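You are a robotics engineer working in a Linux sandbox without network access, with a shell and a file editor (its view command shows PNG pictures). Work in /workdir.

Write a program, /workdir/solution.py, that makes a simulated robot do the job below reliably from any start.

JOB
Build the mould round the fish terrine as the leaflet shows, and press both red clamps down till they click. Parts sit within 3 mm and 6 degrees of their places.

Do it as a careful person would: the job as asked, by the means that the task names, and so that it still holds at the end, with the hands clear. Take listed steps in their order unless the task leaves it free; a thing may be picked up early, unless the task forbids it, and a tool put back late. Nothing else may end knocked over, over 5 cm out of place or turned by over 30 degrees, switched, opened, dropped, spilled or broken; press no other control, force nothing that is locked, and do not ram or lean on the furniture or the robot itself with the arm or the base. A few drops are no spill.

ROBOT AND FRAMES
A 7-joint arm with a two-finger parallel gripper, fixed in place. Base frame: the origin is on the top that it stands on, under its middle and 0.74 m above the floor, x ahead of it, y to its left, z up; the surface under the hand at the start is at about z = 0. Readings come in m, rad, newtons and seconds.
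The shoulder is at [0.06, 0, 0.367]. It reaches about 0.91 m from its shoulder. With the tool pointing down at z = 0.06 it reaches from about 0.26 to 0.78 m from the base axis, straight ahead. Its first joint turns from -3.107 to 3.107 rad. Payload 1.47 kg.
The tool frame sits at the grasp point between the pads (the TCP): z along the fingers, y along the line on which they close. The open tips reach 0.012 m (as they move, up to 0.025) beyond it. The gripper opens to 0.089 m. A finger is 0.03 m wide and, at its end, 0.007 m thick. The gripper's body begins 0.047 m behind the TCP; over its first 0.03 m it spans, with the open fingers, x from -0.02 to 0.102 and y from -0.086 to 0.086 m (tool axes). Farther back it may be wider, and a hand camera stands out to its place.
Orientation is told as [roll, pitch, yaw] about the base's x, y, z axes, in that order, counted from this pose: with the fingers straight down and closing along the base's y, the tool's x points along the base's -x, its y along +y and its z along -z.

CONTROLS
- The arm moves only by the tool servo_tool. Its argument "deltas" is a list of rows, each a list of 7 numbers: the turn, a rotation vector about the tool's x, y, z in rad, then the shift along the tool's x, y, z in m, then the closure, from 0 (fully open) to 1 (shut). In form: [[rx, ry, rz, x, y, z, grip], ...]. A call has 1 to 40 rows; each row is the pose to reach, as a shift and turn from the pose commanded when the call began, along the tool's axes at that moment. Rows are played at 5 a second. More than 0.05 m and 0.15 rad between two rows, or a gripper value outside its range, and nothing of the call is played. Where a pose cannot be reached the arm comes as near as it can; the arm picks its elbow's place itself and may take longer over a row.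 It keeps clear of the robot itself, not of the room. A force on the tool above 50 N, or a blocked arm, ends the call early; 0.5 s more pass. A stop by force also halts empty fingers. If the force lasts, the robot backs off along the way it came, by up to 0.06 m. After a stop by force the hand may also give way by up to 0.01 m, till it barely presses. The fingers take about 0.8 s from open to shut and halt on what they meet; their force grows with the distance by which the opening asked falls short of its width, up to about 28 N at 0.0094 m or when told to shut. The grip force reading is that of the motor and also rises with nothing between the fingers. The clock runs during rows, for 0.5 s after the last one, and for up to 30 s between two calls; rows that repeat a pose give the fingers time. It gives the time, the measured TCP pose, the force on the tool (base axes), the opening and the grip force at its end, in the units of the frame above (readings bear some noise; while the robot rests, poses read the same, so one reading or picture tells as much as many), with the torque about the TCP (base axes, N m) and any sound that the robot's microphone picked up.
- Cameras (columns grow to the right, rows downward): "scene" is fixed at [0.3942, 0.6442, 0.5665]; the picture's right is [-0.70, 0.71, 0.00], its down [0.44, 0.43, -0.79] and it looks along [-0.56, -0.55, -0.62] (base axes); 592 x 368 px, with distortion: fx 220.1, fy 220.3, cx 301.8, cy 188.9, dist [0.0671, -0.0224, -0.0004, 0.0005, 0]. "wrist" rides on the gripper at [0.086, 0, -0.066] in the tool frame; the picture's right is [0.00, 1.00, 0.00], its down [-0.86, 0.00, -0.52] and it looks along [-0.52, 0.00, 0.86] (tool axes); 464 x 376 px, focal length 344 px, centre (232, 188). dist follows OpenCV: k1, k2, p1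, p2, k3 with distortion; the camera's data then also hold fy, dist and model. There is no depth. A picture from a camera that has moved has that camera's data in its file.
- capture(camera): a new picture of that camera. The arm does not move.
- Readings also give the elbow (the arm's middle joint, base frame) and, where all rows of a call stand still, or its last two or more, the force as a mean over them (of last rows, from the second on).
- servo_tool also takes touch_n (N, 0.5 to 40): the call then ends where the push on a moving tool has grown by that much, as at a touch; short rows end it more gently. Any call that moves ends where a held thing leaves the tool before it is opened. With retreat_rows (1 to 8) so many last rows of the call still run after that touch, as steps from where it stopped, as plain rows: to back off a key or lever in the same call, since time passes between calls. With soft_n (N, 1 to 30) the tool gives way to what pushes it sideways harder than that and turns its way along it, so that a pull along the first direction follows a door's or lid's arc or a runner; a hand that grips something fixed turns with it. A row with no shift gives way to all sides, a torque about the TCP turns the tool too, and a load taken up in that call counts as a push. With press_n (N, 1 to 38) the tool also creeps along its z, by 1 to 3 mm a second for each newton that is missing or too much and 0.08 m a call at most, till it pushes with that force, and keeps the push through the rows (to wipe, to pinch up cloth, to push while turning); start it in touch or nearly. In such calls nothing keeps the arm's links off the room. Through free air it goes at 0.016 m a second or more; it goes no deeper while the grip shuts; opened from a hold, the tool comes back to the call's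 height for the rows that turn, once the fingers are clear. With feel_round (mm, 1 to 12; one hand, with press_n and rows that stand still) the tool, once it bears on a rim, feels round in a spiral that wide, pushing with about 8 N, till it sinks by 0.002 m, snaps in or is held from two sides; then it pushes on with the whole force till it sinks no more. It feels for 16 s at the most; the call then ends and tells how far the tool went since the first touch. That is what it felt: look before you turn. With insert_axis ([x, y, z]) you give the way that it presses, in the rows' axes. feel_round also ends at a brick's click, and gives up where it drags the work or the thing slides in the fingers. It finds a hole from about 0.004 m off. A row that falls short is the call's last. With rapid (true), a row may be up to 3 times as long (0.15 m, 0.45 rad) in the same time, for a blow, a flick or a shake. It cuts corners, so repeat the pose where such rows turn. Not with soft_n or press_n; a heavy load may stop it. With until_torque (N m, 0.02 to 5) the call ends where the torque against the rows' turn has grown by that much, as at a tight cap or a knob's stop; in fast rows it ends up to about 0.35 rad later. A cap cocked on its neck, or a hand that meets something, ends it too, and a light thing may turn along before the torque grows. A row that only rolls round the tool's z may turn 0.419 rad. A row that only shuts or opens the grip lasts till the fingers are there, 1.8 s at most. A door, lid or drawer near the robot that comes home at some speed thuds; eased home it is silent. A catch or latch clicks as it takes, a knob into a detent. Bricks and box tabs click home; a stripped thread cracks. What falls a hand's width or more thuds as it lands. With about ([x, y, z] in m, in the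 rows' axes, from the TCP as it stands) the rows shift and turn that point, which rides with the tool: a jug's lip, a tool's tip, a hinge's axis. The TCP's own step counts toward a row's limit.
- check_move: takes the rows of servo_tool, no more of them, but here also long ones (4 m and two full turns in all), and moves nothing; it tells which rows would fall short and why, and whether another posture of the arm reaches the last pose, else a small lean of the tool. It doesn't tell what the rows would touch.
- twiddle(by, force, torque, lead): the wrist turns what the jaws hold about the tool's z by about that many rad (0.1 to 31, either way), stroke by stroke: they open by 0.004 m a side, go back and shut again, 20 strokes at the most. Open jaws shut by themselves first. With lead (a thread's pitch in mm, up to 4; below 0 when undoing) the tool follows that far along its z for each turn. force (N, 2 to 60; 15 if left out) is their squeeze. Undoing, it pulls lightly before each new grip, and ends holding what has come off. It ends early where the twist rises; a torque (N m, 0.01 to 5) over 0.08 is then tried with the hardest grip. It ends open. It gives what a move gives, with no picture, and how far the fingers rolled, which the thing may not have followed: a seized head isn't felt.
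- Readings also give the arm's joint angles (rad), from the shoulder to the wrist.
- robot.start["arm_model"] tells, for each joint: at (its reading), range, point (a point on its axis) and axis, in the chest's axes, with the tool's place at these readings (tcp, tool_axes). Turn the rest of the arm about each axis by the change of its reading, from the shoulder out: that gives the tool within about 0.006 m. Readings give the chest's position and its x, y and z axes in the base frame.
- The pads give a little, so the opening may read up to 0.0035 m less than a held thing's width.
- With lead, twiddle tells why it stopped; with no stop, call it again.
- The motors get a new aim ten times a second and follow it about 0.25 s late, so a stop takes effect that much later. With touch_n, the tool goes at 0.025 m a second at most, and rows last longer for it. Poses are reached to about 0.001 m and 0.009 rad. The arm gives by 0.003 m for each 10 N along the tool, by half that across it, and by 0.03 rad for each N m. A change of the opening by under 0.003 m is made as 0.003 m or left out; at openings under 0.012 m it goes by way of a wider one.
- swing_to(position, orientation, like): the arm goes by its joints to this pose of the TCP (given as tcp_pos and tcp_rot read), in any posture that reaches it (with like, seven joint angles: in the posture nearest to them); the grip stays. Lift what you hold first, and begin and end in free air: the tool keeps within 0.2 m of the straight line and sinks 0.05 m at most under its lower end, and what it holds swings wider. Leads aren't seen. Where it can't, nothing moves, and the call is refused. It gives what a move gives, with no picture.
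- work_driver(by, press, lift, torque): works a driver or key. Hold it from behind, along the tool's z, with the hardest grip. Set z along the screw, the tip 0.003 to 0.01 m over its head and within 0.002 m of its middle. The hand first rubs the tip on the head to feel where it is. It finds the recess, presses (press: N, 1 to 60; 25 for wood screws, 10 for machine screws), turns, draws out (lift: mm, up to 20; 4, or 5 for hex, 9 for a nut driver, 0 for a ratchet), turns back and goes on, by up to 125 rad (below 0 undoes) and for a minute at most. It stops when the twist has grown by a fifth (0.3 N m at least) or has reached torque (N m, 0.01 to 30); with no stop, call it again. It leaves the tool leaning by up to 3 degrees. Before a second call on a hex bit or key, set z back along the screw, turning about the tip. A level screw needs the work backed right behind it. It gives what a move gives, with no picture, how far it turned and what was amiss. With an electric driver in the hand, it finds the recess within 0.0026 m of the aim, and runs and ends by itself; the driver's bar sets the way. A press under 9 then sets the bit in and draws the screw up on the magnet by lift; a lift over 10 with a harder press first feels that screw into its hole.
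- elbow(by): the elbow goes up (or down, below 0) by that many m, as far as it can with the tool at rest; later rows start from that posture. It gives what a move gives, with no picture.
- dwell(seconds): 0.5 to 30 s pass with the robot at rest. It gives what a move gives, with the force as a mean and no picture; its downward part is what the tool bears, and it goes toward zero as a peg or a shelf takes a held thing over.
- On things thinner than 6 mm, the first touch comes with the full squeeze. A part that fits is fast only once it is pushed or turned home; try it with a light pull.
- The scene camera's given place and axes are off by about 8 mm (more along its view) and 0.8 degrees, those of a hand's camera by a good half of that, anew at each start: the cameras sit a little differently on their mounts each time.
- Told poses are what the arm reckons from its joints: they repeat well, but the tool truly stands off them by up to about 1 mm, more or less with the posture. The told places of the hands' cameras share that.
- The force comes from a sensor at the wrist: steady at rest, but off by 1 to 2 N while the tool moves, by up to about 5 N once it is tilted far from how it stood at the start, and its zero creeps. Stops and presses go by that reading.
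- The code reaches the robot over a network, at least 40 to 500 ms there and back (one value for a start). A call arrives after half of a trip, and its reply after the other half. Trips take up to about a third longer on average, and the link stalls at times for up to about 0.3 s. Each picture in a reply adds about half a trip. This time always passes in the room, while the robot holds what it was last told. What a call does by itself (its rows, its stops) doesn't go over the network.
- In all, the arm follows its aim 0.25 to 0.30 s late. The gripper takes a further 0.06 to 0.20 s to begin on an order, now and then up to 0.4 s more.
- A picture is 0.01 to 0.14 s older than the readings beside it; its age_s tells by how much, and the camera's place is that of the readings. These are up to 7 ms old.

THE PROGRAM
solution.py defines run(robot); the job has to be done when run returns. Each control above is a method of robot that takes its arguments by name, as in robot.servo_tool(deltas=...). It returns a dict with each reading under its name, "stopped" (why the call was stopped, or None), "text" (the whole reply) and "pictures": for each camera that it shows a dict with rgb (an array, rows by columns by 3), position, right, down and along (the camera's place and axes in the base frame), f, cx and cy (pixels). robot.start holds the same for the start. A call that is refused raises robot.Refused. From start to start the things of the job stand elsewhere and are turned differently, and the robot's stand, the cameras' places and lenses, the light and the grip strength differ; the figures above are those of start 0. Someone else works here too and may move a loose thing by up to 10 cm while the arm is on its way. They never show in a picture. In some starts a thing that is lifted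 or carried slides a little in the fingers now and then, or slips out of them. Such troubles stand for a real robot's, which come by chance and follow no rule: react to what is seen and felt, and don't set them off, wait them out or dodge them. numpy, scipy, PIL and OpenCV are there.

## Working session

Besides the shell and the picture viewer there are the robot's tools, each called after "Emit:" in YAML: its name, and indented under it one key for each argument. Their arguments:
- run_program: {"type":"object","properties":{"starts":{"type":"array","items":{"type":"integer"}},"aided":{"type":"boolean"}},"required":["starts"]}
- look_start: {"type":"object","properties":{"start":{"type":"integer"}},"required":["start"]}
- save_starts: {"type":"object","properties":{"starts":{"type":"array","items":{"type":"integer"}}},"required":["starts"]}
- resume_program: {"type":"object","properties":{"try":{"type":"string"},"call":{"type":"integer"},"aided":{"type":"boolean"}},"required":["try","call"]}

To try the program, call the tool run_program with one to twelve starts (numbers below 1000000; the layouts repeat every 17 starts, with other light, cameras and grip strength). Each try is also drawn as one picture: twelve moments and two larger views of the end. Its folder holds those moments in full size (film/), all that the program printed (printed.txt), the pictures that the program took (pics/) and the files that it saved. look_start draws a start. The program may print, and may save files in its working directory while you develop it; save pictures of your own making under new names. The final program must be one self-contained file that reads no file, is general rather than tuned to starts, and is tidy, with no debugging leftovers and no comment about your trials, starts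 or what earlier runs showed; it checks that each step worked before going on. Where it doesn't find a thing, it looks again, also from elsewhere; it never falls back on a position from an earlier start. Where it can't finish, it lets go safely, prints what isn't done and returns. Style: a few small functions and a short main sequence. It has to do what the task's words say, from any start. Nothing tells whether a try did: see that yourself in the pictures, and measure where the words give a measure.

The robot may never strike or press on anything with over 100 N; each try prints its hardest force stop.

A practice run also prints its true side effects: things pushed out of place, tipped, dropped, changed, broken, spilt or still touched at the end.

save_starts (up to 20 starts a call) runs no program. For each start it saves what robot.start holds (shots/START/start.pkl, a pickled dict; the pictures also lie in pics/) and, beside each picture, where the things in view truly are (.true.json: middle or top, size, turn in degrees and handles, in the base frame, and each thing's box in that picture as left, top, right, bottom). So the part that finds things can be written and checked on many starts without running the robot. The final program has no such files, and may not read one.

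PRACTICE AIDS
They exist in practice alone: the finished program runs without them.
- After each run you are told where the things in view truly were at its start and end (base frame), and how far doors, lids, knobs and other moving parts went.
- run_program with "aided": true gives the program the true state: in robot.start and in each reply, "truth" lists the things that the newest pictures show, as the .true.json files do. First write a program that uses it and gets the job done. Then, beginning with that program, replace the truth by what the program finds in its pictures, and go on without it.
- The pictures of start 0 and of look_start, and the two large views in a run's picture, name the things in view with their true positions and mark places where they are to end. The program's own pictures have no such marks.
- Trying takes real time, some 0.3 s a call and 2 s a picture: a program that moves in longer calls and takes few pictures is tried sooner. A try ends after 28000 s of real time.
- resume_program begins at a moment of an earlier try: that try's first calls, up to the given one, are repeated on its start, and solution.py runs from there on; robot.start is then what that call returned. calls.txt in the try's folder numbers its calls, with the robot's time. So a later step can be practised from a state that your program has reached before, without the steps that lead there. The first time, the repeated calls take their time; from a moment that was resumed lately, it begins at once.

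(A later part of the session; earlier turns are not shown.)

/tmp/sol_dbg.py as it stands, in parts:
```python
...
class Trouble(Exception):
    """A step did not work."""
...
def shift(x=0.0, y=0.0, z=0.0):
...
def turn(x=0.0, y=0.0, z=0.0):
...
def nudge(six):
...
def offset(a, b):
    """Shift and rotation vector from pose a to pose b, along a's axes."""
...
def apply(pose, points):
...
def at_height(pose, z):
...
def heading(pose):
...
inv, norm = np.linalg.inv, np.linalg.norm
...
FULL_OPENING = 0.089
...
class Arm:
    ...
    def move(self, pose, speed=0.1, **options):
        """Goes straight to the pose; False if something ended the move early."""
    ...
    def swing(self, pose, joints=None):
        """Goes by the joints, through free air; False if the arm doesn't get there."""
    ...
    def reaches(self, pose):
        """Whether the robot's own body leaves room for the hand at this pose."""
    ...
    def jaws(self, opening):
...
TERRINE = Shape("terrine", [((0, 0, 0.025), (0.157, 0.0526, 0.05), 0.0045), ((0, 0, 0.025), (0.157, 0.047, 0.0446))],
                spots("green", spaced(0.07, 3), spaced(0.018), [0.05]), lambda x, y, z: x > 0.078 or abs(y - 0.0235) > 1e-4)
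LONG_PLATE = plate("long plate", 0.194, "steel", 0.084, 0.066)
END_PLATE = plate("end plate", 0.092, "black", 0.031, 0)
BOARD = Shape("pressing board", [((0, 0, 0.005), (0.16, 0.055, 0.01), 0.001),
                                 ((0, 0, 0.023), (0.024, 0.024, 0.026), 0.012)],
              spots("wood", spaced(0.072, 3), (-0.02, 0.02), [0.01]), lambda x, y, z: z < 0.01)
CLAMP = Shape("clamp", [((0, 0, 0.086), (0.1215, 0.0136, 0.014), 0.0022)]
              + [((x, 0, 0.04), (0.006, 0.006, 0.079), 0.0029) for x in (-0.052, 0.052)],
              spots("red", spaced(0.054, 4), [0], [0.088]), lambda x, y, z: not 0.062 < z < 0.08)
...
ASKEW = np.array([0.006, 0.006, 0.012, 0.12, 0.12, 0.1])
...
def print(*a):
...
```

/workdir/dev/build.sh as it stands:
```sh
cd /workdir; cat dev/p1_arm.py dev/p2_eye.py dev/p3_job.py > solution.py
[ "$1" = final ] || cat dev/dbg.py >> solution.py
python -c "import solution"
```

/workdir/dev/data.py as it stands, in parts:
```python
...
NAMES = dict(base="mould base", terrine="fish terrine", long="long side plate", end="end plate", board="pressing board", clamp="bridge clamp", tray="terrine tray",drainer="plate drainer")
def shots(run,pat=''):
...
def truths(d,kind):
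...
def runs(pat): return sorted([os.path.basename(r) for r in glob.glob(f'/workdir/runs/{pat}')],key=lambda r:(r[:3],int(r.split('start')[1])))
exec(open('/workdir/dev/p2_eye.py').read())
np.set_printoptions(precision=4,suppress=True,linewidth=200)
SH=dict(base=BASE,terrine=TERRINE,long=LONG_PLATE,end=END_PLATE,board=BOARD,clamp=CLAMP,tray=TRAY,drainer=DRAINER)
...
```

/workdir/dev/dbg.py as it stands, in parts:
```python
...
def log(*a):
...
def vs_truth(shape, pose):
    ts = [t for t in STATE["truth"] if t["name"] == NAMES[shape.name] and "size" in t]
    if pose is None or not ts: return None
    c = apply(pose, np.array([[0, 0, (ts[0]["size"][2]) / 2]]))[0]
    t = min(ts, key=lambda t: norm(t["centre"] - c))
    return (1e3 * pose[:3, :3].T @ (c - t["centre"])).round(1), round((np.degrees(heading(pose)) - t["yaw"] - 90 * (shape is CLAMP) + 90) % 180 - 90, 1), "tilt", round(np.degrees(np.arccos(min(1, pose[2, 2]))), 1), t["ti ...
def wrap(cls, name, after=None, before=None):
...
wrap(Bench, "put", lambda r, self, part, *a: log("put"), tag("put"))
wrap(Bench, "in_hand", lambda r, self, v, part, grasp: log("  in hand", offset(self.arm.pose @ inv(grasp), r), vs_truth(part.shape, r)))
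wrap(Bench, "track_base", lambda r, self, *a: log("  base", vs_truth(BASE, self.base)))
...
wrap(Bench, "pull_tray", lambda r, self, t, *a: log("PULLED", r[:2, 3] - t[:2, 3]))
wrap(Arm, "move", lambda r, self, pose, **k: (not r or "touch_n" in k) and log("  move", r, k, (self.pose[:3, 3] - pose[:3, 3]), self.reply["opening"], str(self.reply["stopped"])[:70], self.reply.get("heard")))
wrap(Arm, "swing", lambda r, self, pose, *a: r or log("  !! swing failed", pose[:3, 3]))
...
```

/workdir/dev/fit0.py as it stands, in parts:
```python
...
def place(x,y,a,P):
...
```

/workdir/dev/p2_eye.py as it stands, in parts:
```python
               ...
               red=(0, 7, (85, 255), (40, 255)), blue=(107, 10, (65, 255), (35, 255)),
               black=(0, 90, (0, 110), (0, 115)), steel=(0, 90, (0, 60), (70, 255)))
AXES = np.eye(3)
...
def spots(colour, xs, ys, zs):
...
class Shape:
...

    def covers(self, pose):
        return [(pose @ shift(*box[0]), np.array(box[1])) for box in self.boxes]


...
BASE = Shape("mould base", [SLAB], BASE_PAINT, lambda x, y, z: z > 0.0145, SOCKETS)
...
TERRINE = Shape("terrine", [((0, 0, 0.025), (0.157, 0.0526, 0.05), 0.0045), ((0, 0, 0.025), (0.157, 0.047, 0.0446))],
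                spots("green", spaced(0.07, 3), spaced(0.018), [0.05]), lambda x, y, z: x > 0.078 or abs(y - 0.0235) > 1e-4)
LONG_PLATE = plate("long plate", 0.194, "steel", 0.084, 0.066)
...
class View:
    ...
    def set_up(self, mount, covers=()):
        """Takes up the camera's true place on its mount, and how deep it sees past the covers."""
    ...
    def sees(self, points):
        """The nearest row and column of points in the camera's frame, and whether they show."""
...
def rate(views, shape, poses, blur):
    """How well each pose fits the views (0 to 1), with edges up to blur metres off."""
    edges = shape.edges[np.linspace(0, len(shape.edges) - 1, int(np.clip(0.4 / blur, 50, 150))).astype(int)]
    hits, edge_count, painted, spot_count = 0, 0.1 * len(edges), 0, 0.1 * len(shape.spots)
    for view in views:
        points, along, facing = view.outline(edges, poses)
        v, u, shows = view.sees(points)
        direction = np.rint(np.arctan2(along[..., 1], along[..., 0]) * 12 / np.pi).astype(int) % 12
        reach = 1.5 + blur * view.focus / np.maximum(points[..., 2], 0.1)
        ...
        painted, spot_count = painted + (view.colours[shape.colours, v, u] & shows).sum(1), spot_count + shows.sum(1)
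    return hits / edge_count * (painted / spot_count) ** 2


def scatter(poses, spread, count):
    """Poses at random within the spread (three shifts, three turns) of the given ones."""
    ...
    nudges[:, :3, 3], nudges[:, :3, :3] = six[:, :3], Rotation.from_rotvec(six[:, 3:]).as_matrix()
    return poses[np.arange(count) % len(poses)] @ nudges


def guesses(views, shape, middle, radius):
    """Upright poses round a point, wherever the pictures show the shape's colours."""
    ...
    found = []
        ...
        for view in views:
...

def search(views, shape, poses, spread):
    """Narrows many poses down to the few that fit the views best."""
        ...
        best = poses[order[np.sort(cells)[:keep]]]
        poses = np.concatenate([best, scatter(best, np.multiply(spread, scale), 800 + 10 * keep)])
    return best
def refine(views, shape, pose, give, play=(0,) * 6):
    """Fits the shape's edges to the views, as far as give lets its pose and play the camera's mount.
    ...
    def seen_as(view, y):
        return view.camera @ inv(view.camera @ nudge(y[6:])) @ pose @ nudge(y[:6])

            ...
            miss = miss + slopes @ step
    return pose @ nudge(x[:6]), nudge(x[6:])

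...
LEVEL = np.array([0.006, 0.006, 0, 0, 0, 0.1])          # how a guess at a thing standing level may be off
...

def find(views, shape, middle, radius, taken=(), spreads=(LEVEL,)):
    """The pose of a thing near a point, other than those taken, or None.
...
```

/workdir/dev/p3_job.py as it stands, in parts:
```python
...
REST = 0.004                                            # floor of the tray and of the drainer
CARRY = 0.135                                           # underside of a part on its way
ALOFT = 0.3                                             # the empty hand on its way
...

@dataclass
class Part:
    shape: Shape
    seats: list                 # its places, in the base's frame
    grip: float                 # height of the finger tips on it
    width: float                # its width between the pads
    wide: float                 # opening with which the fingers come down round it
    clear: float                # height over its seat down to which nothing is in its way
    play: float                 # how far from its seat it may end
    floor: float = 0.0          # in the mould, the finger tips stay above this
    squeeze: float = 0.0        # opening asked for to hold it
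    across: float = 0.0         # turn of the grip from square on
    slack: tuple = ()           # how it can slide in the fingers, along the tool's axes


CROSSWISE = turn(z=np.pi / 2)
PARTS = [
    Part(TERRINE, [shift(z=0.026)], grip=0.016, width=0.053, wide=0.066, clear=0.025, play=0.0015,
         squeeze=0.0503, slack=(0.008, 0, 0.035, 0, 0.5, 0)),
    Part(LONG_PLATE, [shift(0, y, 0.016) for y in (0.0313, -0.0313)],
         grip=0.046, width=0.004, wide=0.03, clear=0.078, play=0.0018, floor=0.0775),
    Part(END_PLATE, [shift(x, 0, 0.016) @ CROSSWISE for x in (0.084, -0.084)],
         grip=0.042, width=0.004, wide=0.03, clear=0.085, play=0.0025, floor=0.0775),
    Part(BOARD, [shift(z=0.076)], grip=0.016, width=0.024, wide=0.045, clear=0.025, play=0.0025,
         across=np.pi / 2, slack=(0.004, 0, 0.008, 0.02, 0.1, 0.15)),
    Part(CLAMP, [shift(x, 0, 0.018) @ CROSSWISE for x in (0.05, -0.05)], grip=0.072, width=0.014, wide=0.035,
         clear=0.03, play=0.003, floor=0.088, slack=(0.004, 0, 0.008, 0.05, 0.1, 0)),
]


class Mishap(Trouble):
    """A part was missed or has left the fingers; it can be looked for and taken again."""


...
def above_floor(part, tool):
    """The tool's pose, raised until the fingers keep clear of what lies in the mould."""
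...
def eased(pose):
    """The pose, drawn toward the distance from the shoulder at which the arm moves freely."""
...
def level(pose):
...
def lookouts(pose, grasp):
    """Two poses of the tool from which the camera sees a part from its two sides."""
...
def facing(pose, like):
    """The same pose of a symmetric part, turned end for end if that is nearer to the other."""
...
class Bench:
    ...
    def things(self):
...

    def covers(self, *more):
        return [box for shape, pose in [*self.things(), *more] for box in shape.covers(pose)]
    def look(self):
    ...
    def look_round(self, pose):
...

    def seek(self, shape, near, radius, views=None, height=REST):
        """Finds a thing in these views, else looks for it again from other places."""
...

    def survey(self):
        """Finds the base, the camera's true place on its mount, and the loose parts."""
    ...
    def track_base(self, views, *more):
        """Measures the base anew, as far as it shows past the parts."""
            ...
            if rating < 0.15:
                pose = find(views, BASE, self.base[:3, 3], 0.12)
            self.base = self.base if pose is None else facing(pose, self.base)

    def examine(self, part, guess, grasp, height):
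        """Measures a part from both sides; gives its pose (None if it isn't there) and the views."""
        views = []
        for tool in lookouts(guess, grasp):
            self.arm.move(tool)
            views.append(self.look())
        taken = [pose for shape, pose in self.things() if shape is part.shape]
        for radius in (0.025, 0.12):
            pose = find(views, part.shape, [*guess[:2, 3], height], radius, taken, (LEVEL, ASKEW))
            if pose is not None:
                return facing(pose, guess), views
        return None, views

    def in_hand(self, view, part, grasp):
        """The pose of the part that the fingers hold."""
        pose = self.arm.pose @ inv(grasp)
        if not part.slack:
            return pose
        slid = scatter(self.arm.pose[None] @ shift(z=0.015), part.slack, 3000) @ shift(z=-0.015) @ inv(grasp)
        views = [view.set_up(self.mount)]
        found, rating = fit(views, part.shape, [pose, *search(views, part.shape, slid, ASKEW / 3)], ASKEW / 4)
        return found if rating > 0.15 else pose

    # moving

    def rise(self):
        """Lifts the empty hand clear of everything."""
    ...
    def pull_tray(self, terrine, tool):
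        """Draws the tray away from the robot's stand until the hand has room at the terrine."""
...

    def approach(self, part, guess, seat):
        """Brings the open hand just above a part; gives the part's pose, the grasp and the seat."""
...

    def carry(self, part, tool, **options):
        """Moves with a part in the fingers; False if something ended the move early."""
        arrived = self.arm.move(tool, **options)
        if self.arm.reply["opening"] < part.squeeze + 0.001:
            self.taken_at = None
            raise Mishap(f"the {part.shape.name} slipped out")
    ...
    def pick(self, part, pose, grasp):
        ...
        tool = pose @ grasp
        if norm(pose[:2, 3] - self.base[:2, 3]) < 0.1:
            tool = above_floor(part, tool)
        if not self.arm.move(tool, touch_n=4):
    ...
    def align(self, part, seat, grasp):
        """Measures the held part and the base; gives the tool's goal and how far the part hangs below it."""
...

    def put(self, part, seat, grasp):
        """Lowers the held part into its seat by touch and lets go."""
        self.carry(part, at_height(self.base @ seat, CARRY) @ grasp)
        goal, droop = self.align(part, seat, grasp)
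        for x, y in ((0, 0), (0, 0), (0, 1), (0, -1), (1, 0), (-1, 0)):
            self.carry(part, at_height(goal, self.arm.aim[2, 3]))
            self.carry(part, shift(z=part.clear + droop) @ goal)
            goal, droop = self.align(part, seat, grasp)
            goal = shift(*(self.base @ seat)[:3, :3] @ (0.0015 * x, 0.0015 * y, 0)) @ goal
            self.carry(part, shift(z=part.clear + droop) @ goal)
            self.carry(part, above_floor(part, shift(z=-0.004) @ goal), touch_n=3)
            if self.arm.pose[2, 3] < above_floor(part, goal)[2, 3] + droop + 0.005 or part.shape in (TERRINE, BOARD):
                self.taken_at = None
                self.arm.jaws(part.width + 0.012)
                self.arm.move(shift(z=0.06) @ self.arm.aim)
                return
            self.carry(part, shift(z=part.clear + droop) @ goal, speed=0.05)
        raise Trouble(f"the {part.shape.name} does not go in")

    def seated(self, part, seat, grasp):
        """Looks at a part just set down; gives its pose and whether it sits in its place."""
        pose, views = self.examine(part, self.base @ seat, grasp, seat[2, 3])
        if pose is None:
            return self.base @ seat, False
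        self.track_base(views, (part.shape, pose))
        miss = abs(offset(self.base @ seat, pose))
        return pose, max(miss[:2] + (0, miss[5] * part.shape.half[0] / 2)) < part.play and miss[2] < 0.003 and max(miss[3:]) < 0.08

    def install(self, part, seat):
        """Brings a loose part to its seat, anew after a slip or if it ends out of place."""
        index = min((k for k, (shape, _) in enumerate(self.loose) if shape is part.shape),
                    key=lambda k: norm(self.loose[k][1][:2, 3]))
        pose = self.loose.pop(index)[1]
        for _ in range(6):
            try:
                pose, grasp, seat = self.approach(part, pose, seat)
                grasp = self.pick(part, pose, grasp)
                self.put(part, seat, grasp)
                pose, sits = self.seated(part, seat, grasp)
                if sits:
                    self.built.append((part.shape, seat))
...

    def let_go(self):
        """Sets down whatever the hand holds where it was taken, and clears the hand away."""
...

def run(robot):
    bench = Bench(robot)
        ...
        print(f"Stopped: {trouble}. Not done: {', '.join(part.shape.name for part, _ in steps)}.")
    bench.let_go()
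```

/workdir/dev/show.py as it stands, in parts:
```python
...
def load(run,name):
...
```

View /workdir/v/a.png

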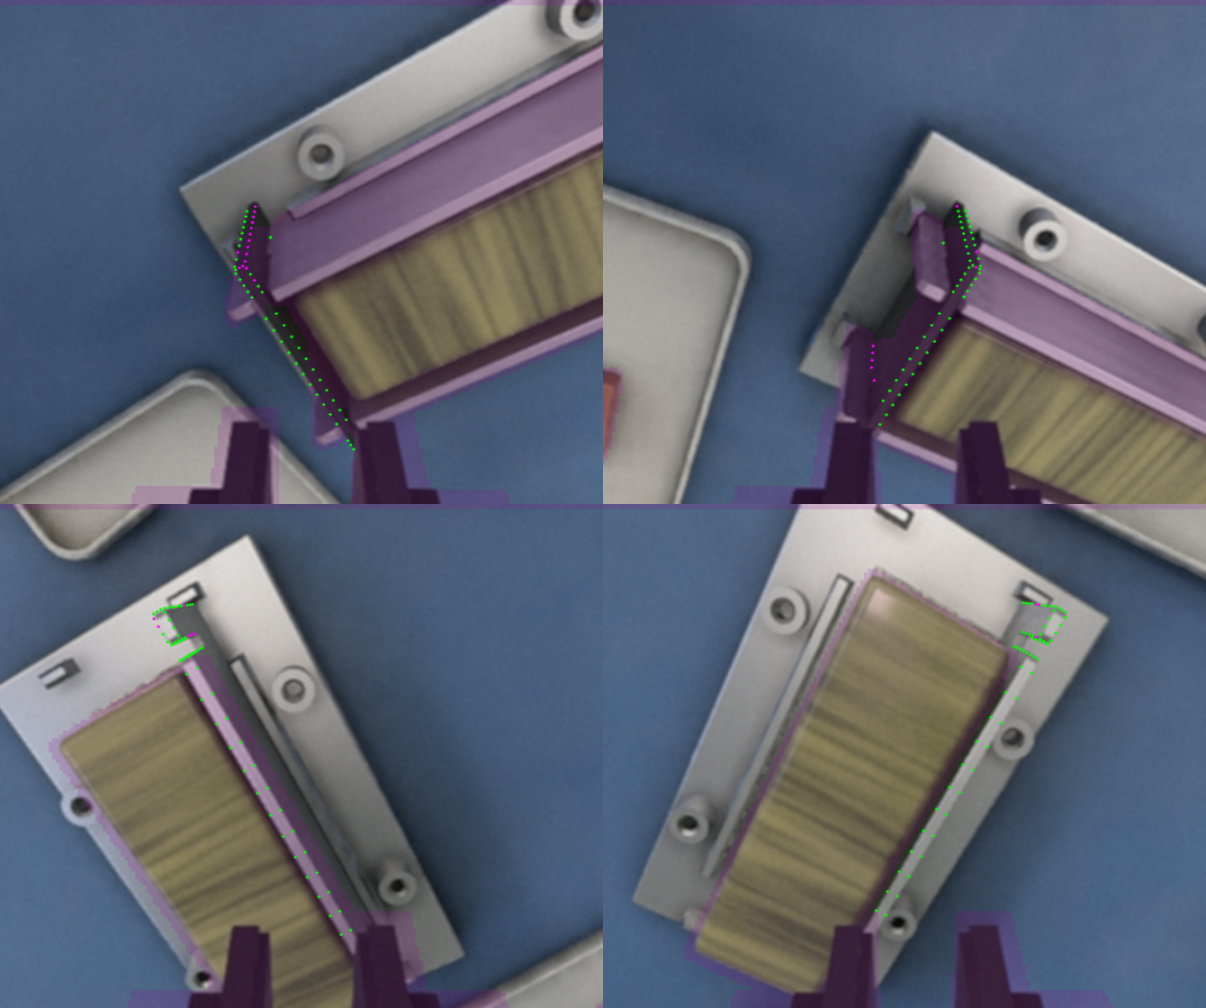

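```bash
cd /workdir/dev; python - <<'E'
s=open('p2_eye.py').read()
s=s.replace('steel=(0, 90, (0, 60), (70, 255))','steel=(0, 90, (0, 62), (45, 255))')
s=s.replace('lambda x, y, z: x > 0.078 or abs(y - 0.0235) > 1e-4)','lambda x, y, z: z > 0.0454 and (x > 0.078 or x < 0.073 and y < 0.023))')
s=s.replace('''axis=0)

    def covers''','''axis=0)
        self.top = shift(z=self.edges[:, 2].max())

    def moved(self, poses, nudges):
        """The poses after shifts and turns about the middle of the thing's top."""
        return poses @ self.top @ nudges @ inv(self.top)

    def covers''')
s=s.replace("hits, edge_count, painted, spot_count = 0, 0.1 * len(edges), 0, 0.1 * len(shape.spots)","hits, edge_count, painted, spot_count = 0, 0.15 * len(edges), 0, 0.1 * len(shape.spots)")
s=s.replace("(painted / spot_count) ** 2","np.minimum(1, 1.25 * painted / spot_count) ** 2")
s=s.replace("def scatter(poses,","def scatter(shape, poses,").replace("return poses[np.arange(count) % len(poses)] @ nudges","return shape.moved(poses[np.arange(count) % len(poses)], nudges)")
s=s.replace("scatter(best, np.multiply(spread, scale), 800 + 10 * keep)","scatter(shape, best, spread * scale, 800 + 10 * len(best))")
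s=s.replace("@ pose @ nudge(y[:6])","@ shape.moved(pose, nudge(y[:6]))").replace("return pose @ nudge(x[:6]), nudge(x[6:])","return shape.moved(pose, nudge(x[:6])), nudge(x[6:])")
a=s.index('def guesses(');b=s.index('def search(')
s=s[:a]+'''def guesses(views, shape, middle, radius, taken=()):
    """Upright poses round a point, wherever the pictures show the shape's colours, but for those taken."""
    steps = np.arange(-radius, radius, 0.008)
    places = np.array([shift(x, y) for x in steps for y in steps if np.hypot(x, y) < radius]) @ shift(*middle)
    for other in taken:
        places = places[(abs((inv(other) @ places)[:, :2, 3]) > shape.half[:2] + 0.02).any(1)]
    found = []
    for angle in np.arange(18) * np.pi / 18:
        poses, painted, seen = places @ turn(z=angle), 0, 0
        for view in views:
            v, u, shows = view.sees(apply(inv(view.camera) @ poses, shape.spots[::2]))
            painted, seen = painted + (view.colours[shape.colours[::2], v, u] & shows).sum(1), seen + shows.sum(1)
        found.append(poses[painted > 0.6 * seen + 1])
    return np.concatenate(found)


'''+s[b:]
a=s.index('def find(')
s=s[:a]+'''def find(views, shape, *trials):
    """Tries (poses, spread) pairs; a later one counts only if it fits clearly better. Gives a pose or None."""
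    best, needed = None, 0.2
    for poses, spread in trials:
        if len(poses):
            pose, rating = fit(views, shape, search(views, shape, np.array(poses), spread), spread)
            if rating > needed:
                best, needed = pose, 1.15 * rating + 0.02
    return best
'''
open('p2_eye.py','w').write(s)
E
cat > t9.py <<'E'
from data import *
from multiprocessing import Pool
M=pickle.load(open('mounts.pkl','rb'))
SL=dict(terrine=(.015,.001,.035,0,.5,0),board=(.001,.004,.008,.1,0,.15),clamp=(.004,.001,.008,.05,.1,0))
GR=dict(terrine=(0.053,0),board=(0.024,np.pi/2),clamp=(0.014,0))
_fit=fit;L=[]
def fit(*a):
    r=_fit(*a);L.append(round(r[1],2));return r
def one(r):
    out=[];ds=shots(r)
    if r in M:m=M[r][0]
    elif 'mount' in ds[0]: m=ds[-1]['mount']
    else:
        cs=[d for d in ds if truths(d,'base') and d['name'].endswith(('scan','round','terrine_after','terrine_hover'))];vs=[view(d) for d in cs];P=truths(cs[0],'base')[0];m=np.eye(4)
        for it in range(4):
            P,dm=refine(vs,BASE,P,LEVEL/8,[.006]*3+[.01]*3);m=m@dm
            for v in vs:v.set_up(m)
    for i,d in enumerate(ds):
        kind,tag=(d['name'].split('_')+['',''])[1:3]
        if kind not in SL: continue
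        if tag=='low' or tag=='find':
            Ts=truths(d,kind)
            if Ts: T0=min(Ts,key=lambda T:norm(T[:2,3]-d['tool'][:2,3]))
            drop=(0.035 if tag=='low' else dict(terrine=.049,board=.035,clamp=.036)[kind])
            G=inv(T0)@shift(z=-drop)@d['tool']
        if tag not in ('over','near','put'):continue
        N=d['tool']@inv(G);S=SH[kind];sl=np.array(SL[kind])
        ts=[t for t in d['truth'] if t['name']==NAMES[kind] and 'size' in t]
        if not ts: continue
        t=min(ts,key=lambda t:norm(t['centre']-N[:3,3]-[0,0,.03]));mid=shift(z=t['size'][2]/2)
        L.clear();H=find([view(d,m)],S,([N],np.array([.001,.001,.001,.01,.01,.01])*(sl>0)),(scatter(S,N[None],sl,3000),sl/4))
        true_slide=N[:3,:3].T@(t['centre']-(N@mid)[:3,3])
        est=offset(N@mid,H@mid) if H is not None else np.full(6,np.nan)
        out.append((kind,r,d['name'],list(L),true_slide,t['tilt'],est,np.degrees(np.arccos(H[2,2])) if H is not None else np.nan))
    return out
with Pool(2) as p: R=sum(p.map(one,runs('01[567]_*')+['020_start2']),[])
for kind in SL:
    X=[x for x in R if x[0]==kind];E=np.array([x[6][:3]-x[4] for x in X])
    print(kind,len(X),np.nanmedian(E,0),np.nanstd(E,0),np.median([x[3] for x in X],0))
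    for x,e in zip(X,E):
        if not norm(e[:2])<0.002 or abs(x[7]-x[5])>2.2 or norm(x[4])>0.004: print('  ',x[1][1:],x[2][:2],np.array(x[3]),'true',(x[4]*1e3).round(1),x[5],'est',(x[6][:3]*1e3).round(1),round(x[7],1))
E
time OMP_NUM_THREADS=1 python t9.py
```

```text
terrine 49 [ 0.0005 -0.0001 -0.    ] [0.0029 0.0006 0.0081] []
   15_start6 19 [] true [ -0.2  -0.7 -14.6] 1 est [ -0.5  -1.  -14.3] 0.1
   15_start6 20 [] true [ -1.   -0.6 -12.5] 0 est [ -0.7  -0.3 -12.2] 0.5
   16_start4 17 [] true [ -4.8   0.3 -11.2] 15 est [ -5.3  -0.3 -11.5] 17.9
   16_start4 18 [] true [ -0.5  -0.5 -12. ] 0 est [ -1.7  -0.3 -12. ] 1.0
   16_start5 17 [] true [ 0.2 -0.6 -0.4] 0 est [nan nan nan] nan
   16_start5 18 [] true [-0.1 -1.  -1.5] 0 est [-5.6 -1.  32.5] 27.1
   16_start13 20 [] true [ 0.9 -0.8 -0.8] 0 est [-3.  -0.9 31.9] 32.5
   16_start15 17 [] true [-0.7 -0.3 -0.1] 0 est [nan nan nan] nan
   16_start15 18 [] true [-0.3 -1.  -0.2] 0 est [nan nan nan] nan
   17_start4 08 [] true [ -3.5  -0.5 -11.5] 16 est [ -3.9  -0.5 -11.8] 16.3
   17_start4 09 [] true [ -2.4  -0.2 -12.4] 7 est [ -3.    0.2 -12.3] 8.2
   17_start6 10 [] true [ 14.3  -0.6 -34.2] 31 est [ 25.7  -0.6 -36.5] 37.5
   17_start15 08 [] true [-0.1 -0.4 -0.5] 1 est [-12.1  -0.9  28.9] 25.4
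   17_start15 09 [] true [-0.8 -0.4 -0.1] 0 est [nan nan nan] nan
   17_start16 08 [] true [  1.    0.1 -22.1] 0 est [ -0.2   1.4 -22.3] 0.1
   17_start16 09 [] true [  0.9  -0.3 -21.7] 0 est [  1.    1.  -22.9] 1.4
   17_start19 08 [] true [ 0.7 -1.1  0.5] 0 est [ 1.9 -3.   1. ] 0.7
   17_start19 09 [] true [-0.  -0.7  0.1] 0 est [ 2.  -2.5  0.7] 0.3
   17_start23 10 [] true [-0.9 -0.2 -0.9] 0 est [ 2.  -0.8 -0.5] 0.1
   17_start23 11 [] true [-0.6 -0.4 -0.6] 0 est [-4.7  0.6  2.9] 13.4
board 38 [0.0002 0.0005 0.0015] [0.0009 0.0006 0.0004] []
   17_start6 50 [] true [-0.8  0.6  0.2] 0 est [0.7 2.  1.9] 0.7
   17_start6 51 [] true [-0.8  1.3  0.1] 0 est [0.8 2.5 1.8] 0.2
clamp 81 [0.0003 0.0001 0.    ] [0.0012 0.0011 0.0026] []
   16_start14 60 [] true [-0.  -0.1 -0.4] 2 est [-1.1 -1.8 -0.7] 1.6
   17_start4 44 [] true [ 0.2  0.7 -6. ] 0 est [ 0.3  0.9 -0.3] 0.7
   17_start4 45 [] true [ 0.4  0.9 -5.4] 0 est [-0.8  0.6 -0.5] 0.3
   17_start6 56 [] true [-1.4  1.3 -1. ] 0 est [ 0.  -0.6 -0.9] 0.5
   17_start15 44 [] true [ 1.6  0.8 -5.3] 3 est [ 1.   0.2 -1.7] 1.1
   17_start15 45 [] true [ 2.1  0.8 -5.1] 3 est [-1.1  1.  -1.2] 0.8
   17_start15 50 [] true [-0.4 -0.2 -0.3] 1 est [0.5 1.7 3.4] 7.8
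   17_start15 51 [] true [ 0.2  0.3 -0.8] 1 est [ 2.   0.7 -1.5] 7.5
   17_start16 50 [] true [-0.3 -0.5 -1.1] 1 est [ 1.3 -2.1 -0.8] 0.9
   20_start2 90 [] true [ 0.2 -0.1  0.4] 0 est [  0.1  -0.3 -10. ] 2.9
   20_start2 91 [] true [ 0.3 -0.2 -0.3] 0 est [ 2.5  3.6 -1.3] 4.6
   20_start2 97 [] true [ 0.1  0.1 -0.3] 1 est [nan nan nan] nan
   20_start2 98 [] true [ 0.5  0.5 -0.5] 0 est [  4.8   2.  -11. ] 5.0
   20_start2 10 [] true [0.1 0.5 0.1] 0 est [ 5.5  2.7 -5.6] 5.7
   20_start2 10 [] true [ 0.2  0.  -0.3] 0 est [ 4.1  2.1 -7.1] 7.6
   20_start2 10 [] true [0.5 0.3 0.2] 1 est [ 3.   3.7 -5.8] 8.0
   20_start2 10 [] true [ 0.2  0.9 -0.4] 0 est [  3.4   2.8 -10.7] 5.7
real	1m6.135s
user	1m40.602s
sys	0m2.123s
```

```bash
cd /workdir/dev; ls ../runs/020_start2 | grep -v pkl; python - <<'E'
s=open('p3_job.py').read()
def rep(a,b,new):
    global s
    i=s.index(a);j=s.index(b,i);s=s[:i]+new+s[j:]
rep('@dataclass','class Mishap','''@dataclass
class Part:
    shape: Shape
    seats: list                 # its places, in the base's frame
    grip: float                 # height of the finger tips on it
    width: float                # its width between the pads
    wide: float                 # opening with which the fingers come down round it
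    clear: float                # height over its seat down to which nothing is in its way
    play: float                 # how far from its seat it may end
    touch: float = 3.0          # force at which lowering it stops
    lead_in: float = 0.004      # from this far above its goal it finds its seat by itself
    floor: float = 0.0          # in the mould, the finger tips stay above this
    squeeze: float = 0.0        # opening asked for to hold it
    across: float = 0.0         # turn of the grip from square on
    slack: tuple = ()           # how it can slide in the fingers (three shifts, three turns)


CROSSWISE = turn(z=np.pi / 2)
PARTS = [
    Part(TERRINE, [shift(z=0.026)], grip=0.016, width=0.053, wide=0.066, clear=0.025, play=0.0016,
         lead_in=0.006, squeeze=0.0503, slack=(0.015, 0.001, 0.035, 0, 0.5, 0)),
    Part(LONG_PLATE, [shift(0, y, 0.016) for y in (0.0313, -0.0313)],
         grip=0.046, width=0.004, wide=0.03, clear=0.078, play=0.002, floor=0.0775),
    Part(END_PLATE, [shift(x, 0, 0.016) @ CROSSWISE for x in (0.084, -0.084)],
         grip=0.042, width=0.004, wide=0.03, clear=0.085, play=0.003, touch=5, lead_in=0.008, floor=0.0775),
    Part(BOARD, [shift(z=0.076)], grip=0.016, width=0.024, wide=0.045, clear=0.025, play=0.003,
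         across=np.pi / 2, slack=(0.001, 0.004, 0.008, 0.1, 0, 0.15)),
    Part(CLAMP, [shift(x, 0, 0.018) @ CROSSWISE for x in (0.05, -0.05)], grip=0.072, width=0.014, wide=0.035,
         clear=0.03, play=0.003, touch=8, lead_in=0.009, floor=0.088, slack=(0, 0.001, 0.008, 0.05, 0, 0)),
]


''')
rep('    def seek(','    def survey','''    def spot(self, views, shape, near, radius, height=REST):
        """Guesses at a thing near a place, leaving out its twin."""
        taken = [pose for other, pose in self.things() if other is shape]
        return guesses(views, shape, [*near[:2, 3], height], radius, taken)

    def seek(self, shape, near, radius, views=None, height=REST):
        """Finds a thing in these views, else looks round for it, also from other places."""
        for angle in (0, 0.4, -0.4):
            views = views or self.look_round(turn(z=angle) @ near)
            pose, views = find(views, shape, (self.spot(views, shape, near, radius, height), LEVEL)), None
            if pose is not None:
                return pose
        raise Trouble(f"the {shape.name} is not to be seen")

''')
s=s.replace("pose = find(views, BASE, self.base[:3, 3], 0.12)","pose = find(views, BASE, (self.spot(views, BASE, self.base, 0.12, 0), LEVEL))")
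rep('    def examine(','    # moving','''    def examine(self, part, guess, grasp, height):
        """Measures a part from both sides; gives its pose (None if it isn't there) and the views."""
        views = []
        for tool in lookouts(guess, grasp):
            self.arm.move(tool)
            if not views:
                self.arm.jaws(FULL_OPENING)
            views.append(self.look())
        poses = self.spot(views, part.shape, guess, 0.12, height)
        pose = find(views, part.shape, ([at_height(level(guess), height)], LEVEL / 3), (poses, LEVEL), (poses, ASKEW))
        return None if pose is None else facing(pose, guess), views

    def in_hand(self, view, part, grasp):
        """The pose of the part that the fingers hold."""
        meant, slack = self.arm.pose @ inv(grasp), np.array(part.slack)
        if not part.slack:
            return meant
        slid = scatter(part.shape, meant[None], slack, 6000)
        pose = find([view.set_up(self.mount)], part.shape, ([meant], (slack > 0) * ASKEW / 10),
                    (slid[slid[:, 2, 3] < meant[2, 3] + 0.001], slack / 6))
        return meant if pose is None else pose

''')
rep('    def approach(','    def carry','''    def reach_for(self, part, pose, ways):
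        """Swings above a part for the first way that leaves the hand room, gripping higher if need be."""
        for up in np.arange(0, part.shape.half[2] - part.grip - 0.014, 0.005):
            for joints, grasp, seat in ways[:6]:
                tool = pose @ shift(z=up) @ grasp
                if self.arm.reaches(tool) and self.arm.swing(eased(at_height(tool, ALOFT)), joints):
                    return inv(pose) @ tool, seat
        raise Trouble(f"the {part.shape.name} is out of reach")

    def approach(self, part, guess, seat):
        """Brings the open hand just above a part; gives the part's pose, the grasp and the seat."""
        for _ in range(5):
            self.rise()
            self.arm.jaws(part.wide)
            ways = self.ways(part, guess, seat)
            if part.shape is TERRINE and not self.pulled and not self.arm.reaches(guess @ ways[0][1]):
                self.pulled, guess = True, self.pull_tray(guess, guess @ ways[0][1])
                continue
            grasp, seat = self.reach_for(part, guess, ways)
            pose, views = self.examine(part, guess, grasp, seat[2, 3] if self.in_mould(guess) else REST)
            if pose is None:
                guess = self.seek(part.shape, guess, 0.2)
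                continue
            step, guess = offset(guess, pose), pose
            if norm(step[:2]) < 0.02 and abs(step[5]) < 0.3:
                self.arm.jaws(part.wide)
                self.arm.move(shift(z=0.1) @ pose @ grasp)
                self.arm.move(shift(z=part.shape.half[2] - part.grip + 0.015) @ pose @ grasp)
                views.append(self.look())
                if fit(views[-1:], part.shape, [pose], LEVEL / 6)[1] > 0.12:
                    return refine(views, part.shape, pose, LEVEL / 3)[0], grasp, seat
        raise Trouble(f"the {part.shape.name} does not stay where it was seen")

''')
s=s.replace('''        if self.arm.reply["opening"] < part.squeeze + 0.001:
            self.taken_at''','''        if self.arm.reply["opening"] < part.squeeze + 0.001 or "left the tool" in str(self.arm.reply["stopped"]):
            self.taken_at''')
s=s.replace("        if norm(pose[:2, 3] - self.base[:2, 3]) < 0.1:\n","        if self.in_mould(pose):\n")
s=s.replace('''    def covers(self, *more)''','''    def in_mould(self, pose):
        return all(abs((inv(self.base) @ pose)[:2, 3]) < BASE.half[:2])

    def covers(self, *more)''')
rep('    def put(','    def install','''    def put(self, part, seat, grasp):
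        """Lowers the held part into its seat by touch and lets go; tries a little aside if it is blocked."""
        self.carry(part, at_height(self.base @ seat, CARRY) @ grasp)
        goal, droop = self.align(part, seat, grasp)
        self.carry(part, at_height(goal, self.arm.aim[2, 3]))
        for x, y in ((0, 0), (0, 0), (0, 1), (0, -1), (1, 0), (-1, 0)):
            self.carry(part, shift(z=part.clear + droop) @ goal)
            goal, droop = self.align(part, seat, grasp)
            goal = shift(*(self.base @ seat)[:3, :3] @ (0.002 * x, 0.0015 * y, 0)) @ goal
            self.carry(part, shift(z=part.clear + droop) @ goal)
            self.carry(part, above_floor(part, shift(z=-0.004) @ goal), touch_n=part.touch)
            if self.arm.pose[2, 3] < above_floor(part, goal)[2, 3] + droop + part.lead_in:
                return self.release()
        self.put_back()
        raise Mishap(f"the {part.shape.name} did not go in")

    def release(self):
        self.taken_at = None
        self.arm.jaws(self.arm.reply["opening"] + 0.012)
        self.arm.move(shift(z=0.06) @ self.arm.aim)

    def put_back(self):
        """Sets whatever the hand holds down where it was taken."""
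        if self.taken_at is not None:
            above = shift(z=CARRY) @ self.taken_at
            self.arm.move(at_height(self.arm.aim, above[2, 3]))
            self.arm.move(above)
            self.arm.move(self.taken_at, touch_n=3)
            self.release()

    def seated(self, part, seat, grasp):
        """Looks at a part just set down; gives its pose and whether it sits in its place."""
        pose, views = self.examine(part, self.base @ seat, grasp, seat[2, 3])
        if pose is None:
            return self.base @ seat, False
        self.track_base(views, (part.shape, pose))
        middle = shift(z=part.shape.half[2] / 2)
        miss = abs(offset(self.base @ seat @ middle, pose @ middle))
        aside = max(miss[0], miss[1] + miss[5] * part.shape.half[0] / 2)
        return pose, aside < part.play and miss[2] < 0.003 and max(miss[3:]) < 0.08

''')
rep('    def let_go(','def run(','\n')
s=s.replace("    bench.let_go()","        bench.put_back()\n    bench.rise()")
s=s.replace("\n\n\n\ndef run","\n\n\ndef run")
open('p3_job.py','w').write(s)
s=open('dbg.py').read()
s=s.replace('''return (1e3 * pose[:3, :3].T @ (c - t["centre"])).round(1), round((np.degrees(heading(pose)) - t["yaw"] - 90 * (shape is CLAMP) + 90) % 180 - 90, 1), "tilt", round(np.degrees(np.arccos(min(1, pose[2, 2]))), 1), t["tilt"]''',
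'''return f"""err {(1e3 * pose[:3, :3].T @ (c - t["centre"])).round(1)} {(np.degrees(heading(pose)) - t["yaw"] - 90 * (shape is CLAMP) + 90) % 180 - 90:.1f} tilt {np.degrees(np.arccos(min(1, pose[2, 2]))):.1f}/{t["tilt"]}"""''')
s=s.replace('''log("  in hand", offset(self.arm.pose @ inv(grasp), r), vs_truth(part.shape, r))''','''log("  in hand", offset(self.arm.pose @ inv(grasp), r), vs_truth(part.shape, r))''')
s=s.replace('''str(self.reply["stopped"])[:70]''','''str(self.reply["stopped"])[11:50]''')
open('dbg.py','w').write(s)
E
sh build.sh
cat > /workdir/dev/sum.sh <<'E'
# anomalies in the logs of a run
for d in /workdir/runs/$1_*; do echo "== $(basename $d) $(tail -1 $d/log.txt | cut -d' ' -f1) touches $(grep -c "move .*touch_n" $d/log.txt) snaps $(grep -c "push.*snap" $d/log.txt)"; grep -E "PRINT|!!|PULLED|move False (\{\}|\{'speed)" $d/log.txt | cut -c1-${2:-150}; done
E
```

```text
calls.txt
film
film.png
log.txt
pics
printed.txt
solution.py
```

Emit:
run_program:
  starts: [3,4,6,13,15,19]
  aided: true

```text
start 3: the program ran to its end; ended at 843 s after 411 calls; force stops 0; side effects: none; picture: runs/022_start3/film.png
truly, at the start (base frame, m): mould base middle [0.213, 0.364, 0.016], turned 157.0 degrees; long side plate middle [0.259, 0.627, 0.037], turned -101.0 degrees; end plate middle [0.199, 0.697, 0.037], turned -101.0 degrees; long side plate middle [0.33, 0.613, 0.037], turned -101.0 degrees; end plate middle [0.178, 0.583, 0.037], turned -101.0 degrees; fish terrine middle [0.172, 0.107, 0.029], turned -89.0 degrees; pressing board middle [0.248, 0.108, 0.022], turned -89.0 degrees; bridge clamp middle [0.309, 0.109, 0.051], turned 1.0 degrees; bridge clamp middle [0.361, 0.109, 0.051], turned 1.0 degrees
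truly, at the end (base frame, m): mould base middle [0.213, 0.364, 0.016], turned 157.0 degrees; long side plate middle [0.2, 0.336, 0.049], turned -24.0 degrees; end plate middle [0.29, 0.33, 0.049], turned -114.0 degrees; long side plate middle [0.226, 0.392, 0.049], turned -23.0 degrees; end plate middle [0.136, 0.398, 0.049], turned -114.0 degrees; fish terrine middle [0.213, 0.365, 0.051], turned -25.0 degrees; pressing board middle [0.213, 0.364, 0.094], turned 157.0 degrees; bridge clamp middle [0.167, 0.384, 0.063], turned -23.0 degrees; bridge clamp middle [0.259, 0.344, 0.063], turned -23.0 degrees; terrine mould leaflet middle [0.533, 0.289, 0.133], turned -89.0 degrees; terrine tray middle [0.294, 0.112, 0.009], turned -94.0 degrees; plate drainer middle [0.256, 0.628, 0.01], turned -101.0 degrees
the clamp did not go in; trying again

start 4: the program ran to its end; ended at 733 s after 388 calls; force stops 0; side effects: none; picture: runs/022_start4/film.png
truly, at the start (base frame, m): mould base middle [0.41, 0.077, 0.016], turned 119.0 degrees; long side plate middle [0.619, 0.218, 0.037], turned -134.0 degrees; end plate middle [0.607, 0.31, 0.037], turned -134.0 degrees; long side plate middle [0.67, 0.168, 0.037], turned -134.0 degrees; end plate middle [0.526, 0.226, 0.037], turned -134.0 degrees; fish terrine middle [0.194, -0.053, 0.029], turned -135.0 degrees; pressing board middle [0.248, -0.107, 0.022], turned -135.0 degrees; bridge clamp middle [0.292, -0.15, 0.051], turned -45.0 degrees; bridge clamp middle [0.328, -0.187, 0.051], turned -45.0 degrees; terrine mould leaflet middle [0.658, -0.084, 0.133], turned -134.0 degrees; terrine tray middle [0.257, -0.115, 0.009], turned -135.0 degrees
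truly, at the end (base frame, m): mould base middle [0.41, 0.077, 0.016], turned 119.0 degrees; long side plate middle [0.383, 0.062, 0.049], turned -61.0 degrees; end plate middle [0.451, 0.003, 0.049], turned -151.0 degrees; long side plate middle [0.437, 0.092, 0.049], turned -61.0 degrees; end plate middle [0.369, 0.151, 0.049], turned -151.0 degrees; pressing board middle [0.411, 0.077, 0.094], turned -61.0 degrees; bridge clamp middle [0.31, -0.172, 0.051], turned -46.0 degrees; bridge clamp middle [0.34, -0.204, 0.051], turned -46.0 degrees; terrine tray middle [0.27, -0.132, 0.009], turned -136.0 degrees; terrine mould leaflet middle [0.658, -0.084, 0.133], turned -134.0 degrees
the fingers met something at the clamp; trying again
the fingers met something at the clamp; trying again
the fingers met something at the clamp; trying again
the fingers met something at the clamp; trying again
the fingers met something at the clamp; trying again
the fingers met something at the clamp; trying again
Stopped: the clamp does not come to sit in its place. Not done: clamp, clamp.

start 6: the program ran to its end; ended at 903 s after 409 calls; force stops 0; side effects: none; picture: runs/022_start6/film.png
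truly, at the start (base frame, m): mould base middle [0.384, -0.005, 0.016], turned -13.0 degrees; long side plate middle [0.602, 0.157, 0.037], turned -131.0 degrees; end plate middle [0.586, 0.248, 0.037], turned -131.0 degrees; long side plate middle [0.656, 0.109, 0.037], turned -131.0 degrees; end plate middle [0.51, 0.16, 0.037], turned -131.0 degrees; fish terrine middle [0.158, -0.156, 0.029], turned -133.0 degrees; pressing board middle [0.213, -0.208, 0.022], turned -133.0 degrees; bridge clamp middle [0.257, -0.251, 0.051], turned -43.0 degrees; bridge clamp middle [0.295, -0.286, 0.051], turned -43.0 degrees; terrine mould leaflet middle [0.607, -0.202, 0.133], turned -132.0 degrees; plate drainer middle [0.602, 0.157, 0.01], turned -131.0 degrees; terrine tray middle [0.221, -0.216, 0.009], turned -133.0 degrees
truly, at the end (base frame, m): mould base middle [0.384, -0.005, 0.016], turned -13.0 degrees; long side plate middle [0.378, -0.035, 0.049], turned 167.0 degrees; end plate middle [0.466, -0.023, 0.049], turned -102.0 degrees; long side plate middle [0.391, 0.025, 0.049], turned 167.0 degrees; end plate middle [0.302, 0.014, 0.049], turned -102.0 degrees; fish terrine middle [0.384, -0.005, 0.051], turned -12.0 degrees; pressing board middle [0.243, -0.24, 0.022], turned -133.0 degrees; bridge clamp middle [0.287, -0.281, 0.051], turned -43.0 degrees; bridge clamp middle [0.325, -0.316, 0.051], turned -43.0 degrees; terrine mould leaflet middle [0.608, -0.202, 0.133], turned -132.0 degrees; plate drainer middle [0.602, 0.156, 0.01], turned -131.0 degrees; terrine tray middle [0.252, -0.248, 0.009], turned -133.0 degrees
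the end plate slipped out; trying again
Stopped: the end plate does not stay where it was seen. Not done: end plate, pressing board, clamp, clamp.

start 13: the program ran to its end; ended at 478 s after 249 calls; force stops 0; side effects: none; picture: runs/022_start13/film.png
truly, at the start (base frame, m): mould base middle [0.374, 0.042, 0.016], turned 127.0 degrees; long side plate middle [0.592, 0.162, 0.037], turned -136.0 degrees; end plate middle [0.583, 0.254, 0.037], turned -136.0 degrees; long side plate middle [0.642, 0.111, 0.037], turned -136.0 degrees; end plate middle [0.5, 0.173, 0.037], turned -136.0 degrees; fish terrine middle [0.17, -0.142, 0.029], turned -139.0 degrees; pressing board middle [0.22, -0.199, 0.022], turned -139.0 degrees; bridge clamp middle [0.26, -0.246, 0.051], turned -49.0 degrees; bridge clamp middle [0.295, -0.285, 0.051], turned -49.0 degrees; terrine mould leaflet middle [0.591, -0.238, 0.133], turned -135.0 degrees; terrine tray middle [0.228, -0.208, 0.009], turned -139.0 degrees
truly, at the end (base frame, m): mould base middle [0.374, 0.042, 0.016], turned 127.0 degrees; long side plate middle [0.349, 0.024, 0.049], turned 127.0 degrees; end plate middle [0.582, 0.254, 0.037], turned -136.0 degrees; long side plate middle [0.398, 0.061, 0.049], turned -53.0 degrees; end plate middle [0.323, 0.11, 0.049], turned -143.0 degrees; fish terrine middle [0.374, 0.042, 0.051], turned -53.0 degrees; pressing board middle [0.245, -0.23, 0.022], turned -140.0 degrees; bridge clamp middle [0.284, -0.275, 0.051], turned -50.0 degrees; bridge clamp middle [0.318, -0.315, 0.051], turned -50.0 degrees; terrine mould leaflet middle [0.593, -0.239, 0.133], turned -135.0 degrees; plate drainer middle [0.591, 0.162, 0.01], turned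 -136.0 degrees; terrine tray middle [0.253, -0.239, 0.009], turned -140.0 degrees
Stopped: the end plate does not stay where it was seen. Not done: end plate, end plate, pressing board, clamp, clamp.

start 15: the program ran to its end; ended at 593 s after 316 calls; force stops 0; side effects: none; picture: runs/022_start15/film.png
truly, at the start (base frame, m): mould base middle [0.287, -0.016, 0.016], turned 126.0 degrees; long side plate middle [0.535, 0.087, 0.037], turned -136.0 degrees; end plate middle [0.528, 0.179, 0.037], turned -136.0 degrees; long side plate middle [0.585, 0.035, 0.037], turned -136.0 degrees; end plate middle [0.444, 0.098, 0.037], turned -136.0 degrees; fish terrine middle [0.13, -0.187, 0.029], turned -135.0 degrees; pressing board middle [0.184, -0.241, 0.022], turned -135.0 degrees; bridge clamp middle [0.227, -0.284, 0.051], turned -45.0 degrees; bridge clamp middle [0.264, -0.321, 0.051], turned -45.0 degrees; terrine mould leaflet middle [0.551, -0.251, 0.133], turned -134.0 degrees; plate drainer middle [0.535, 0.087, 0.01], turned -136.0 degrees; terrine tray middle [0.192, -0.249, 0.009], turned -135.0 degrees
truly, at the end (base frame, m): mould base middle [0.287, -0.016, 0.016], turned 126.0 degrees; long side plate middle [0.262, -0.035, 0.049], turned 126.0 degrees; end plate middle [0.337, -0.084, 0.049], turned -143.0 degrees; long side plate middle [0.311, 0.002, 0.049], turned 126.0 degrees; end plate middle [0.236, 0.051, 0.049], turned -144.0 degrees; pressing board middle [0.287, -0.016, 0.094], turned -53.0 degrees; bridge clamp middle [0.254, -0.261, 0.011], turned -41.0 degrees; bridge clamp middle [0.263, -0.32, 0.051], turned -45.0 degrees; terrine tray middle [0.192, -0.249, 0.009], turned -135.0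 degrees
the terrine slipped out; trying again
the clamp slipped out; trying again
Stopped: the clamp is not to be seen. Not done: clamp, clamp.

start 19: the program ran to its end; ended at 465 s after 246 calls; force stops 0; side effects: none; picture: runs/022_start19/film.png
truly, at the start (base frame, m): mould base middle [0.433, -0.172, 0.016], turned 174.0 degrees; long side plate middle [0.69, -0.293, 0.037], turned -180.0 degrees; end plate middle [0.748, -0.221, 0.037], turned -180.0 degrees; long side plate middle [0.69, -0.365, 0.037], turned -180.0 degrees; end plate middle [0.632, -0.221, 0.037], turned -180.0 degrees; fish terrine middle [0.156, -0.221, 0.029], turned -179.0 degrees; pressing board middle [0.157, -0.297, 0.022], turned -179.0 degrees; bridge clamp middle [0.158, -0.358, 0.051], turned -89.0 degrees; bridge clamp middle [0.159, -0.41, 0.051], turned -89.0 degrees; terrine tray middle [0.157, -0.309, 0.009], turned -179.0 degrees; terrine mould leaflet middle [0.477, -0.568, 0.133], turned 179.0 degrees
truly, at the end (base frame, m): mould base middle [0.433, -0.172, 0.016], turned 174.0 degrees; long side plate middle [0.436, -0.141, 0.049], turned 174.0 degrees; end plate middle [0.745, -0.217, 0.037], turned -178.0 degrees; long side plate middle [0.429, -0.204, 0.049], turned 174.0 degrees; end plate middle [0.57, -0.244, 0.019], turned 0.0 degrees; fish terrine middle [0.433, -0.172, 0.051], turned 174.0 degrees; pressing board middle [0.157, -0.297, 0.022], turned -179.0 degrees; bridge clamp middle [0.158, -0.358, 0.051], turned -89.0 degrees; bridge clamp middle [0.159, -0.41, 0.051], turned -89.0 degrees; plate drainer middle [0.69, -0.291, 0.01], turned -178.0 degrees; terrine mould leaflet middle [0.477, -0.568, 0.133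], turned 179.0 degrees; terrine tray middle [0.158, -0.309, 0.009], turned -179.0 degrees
the terrine slipped out; trying again
the long plate slipped out; trying again
the end plate slipped out; trying again
Stopped: the end plate does not stay where it was seen. Not done: end plate, end plate, pressing board, clamp, clamp.
```

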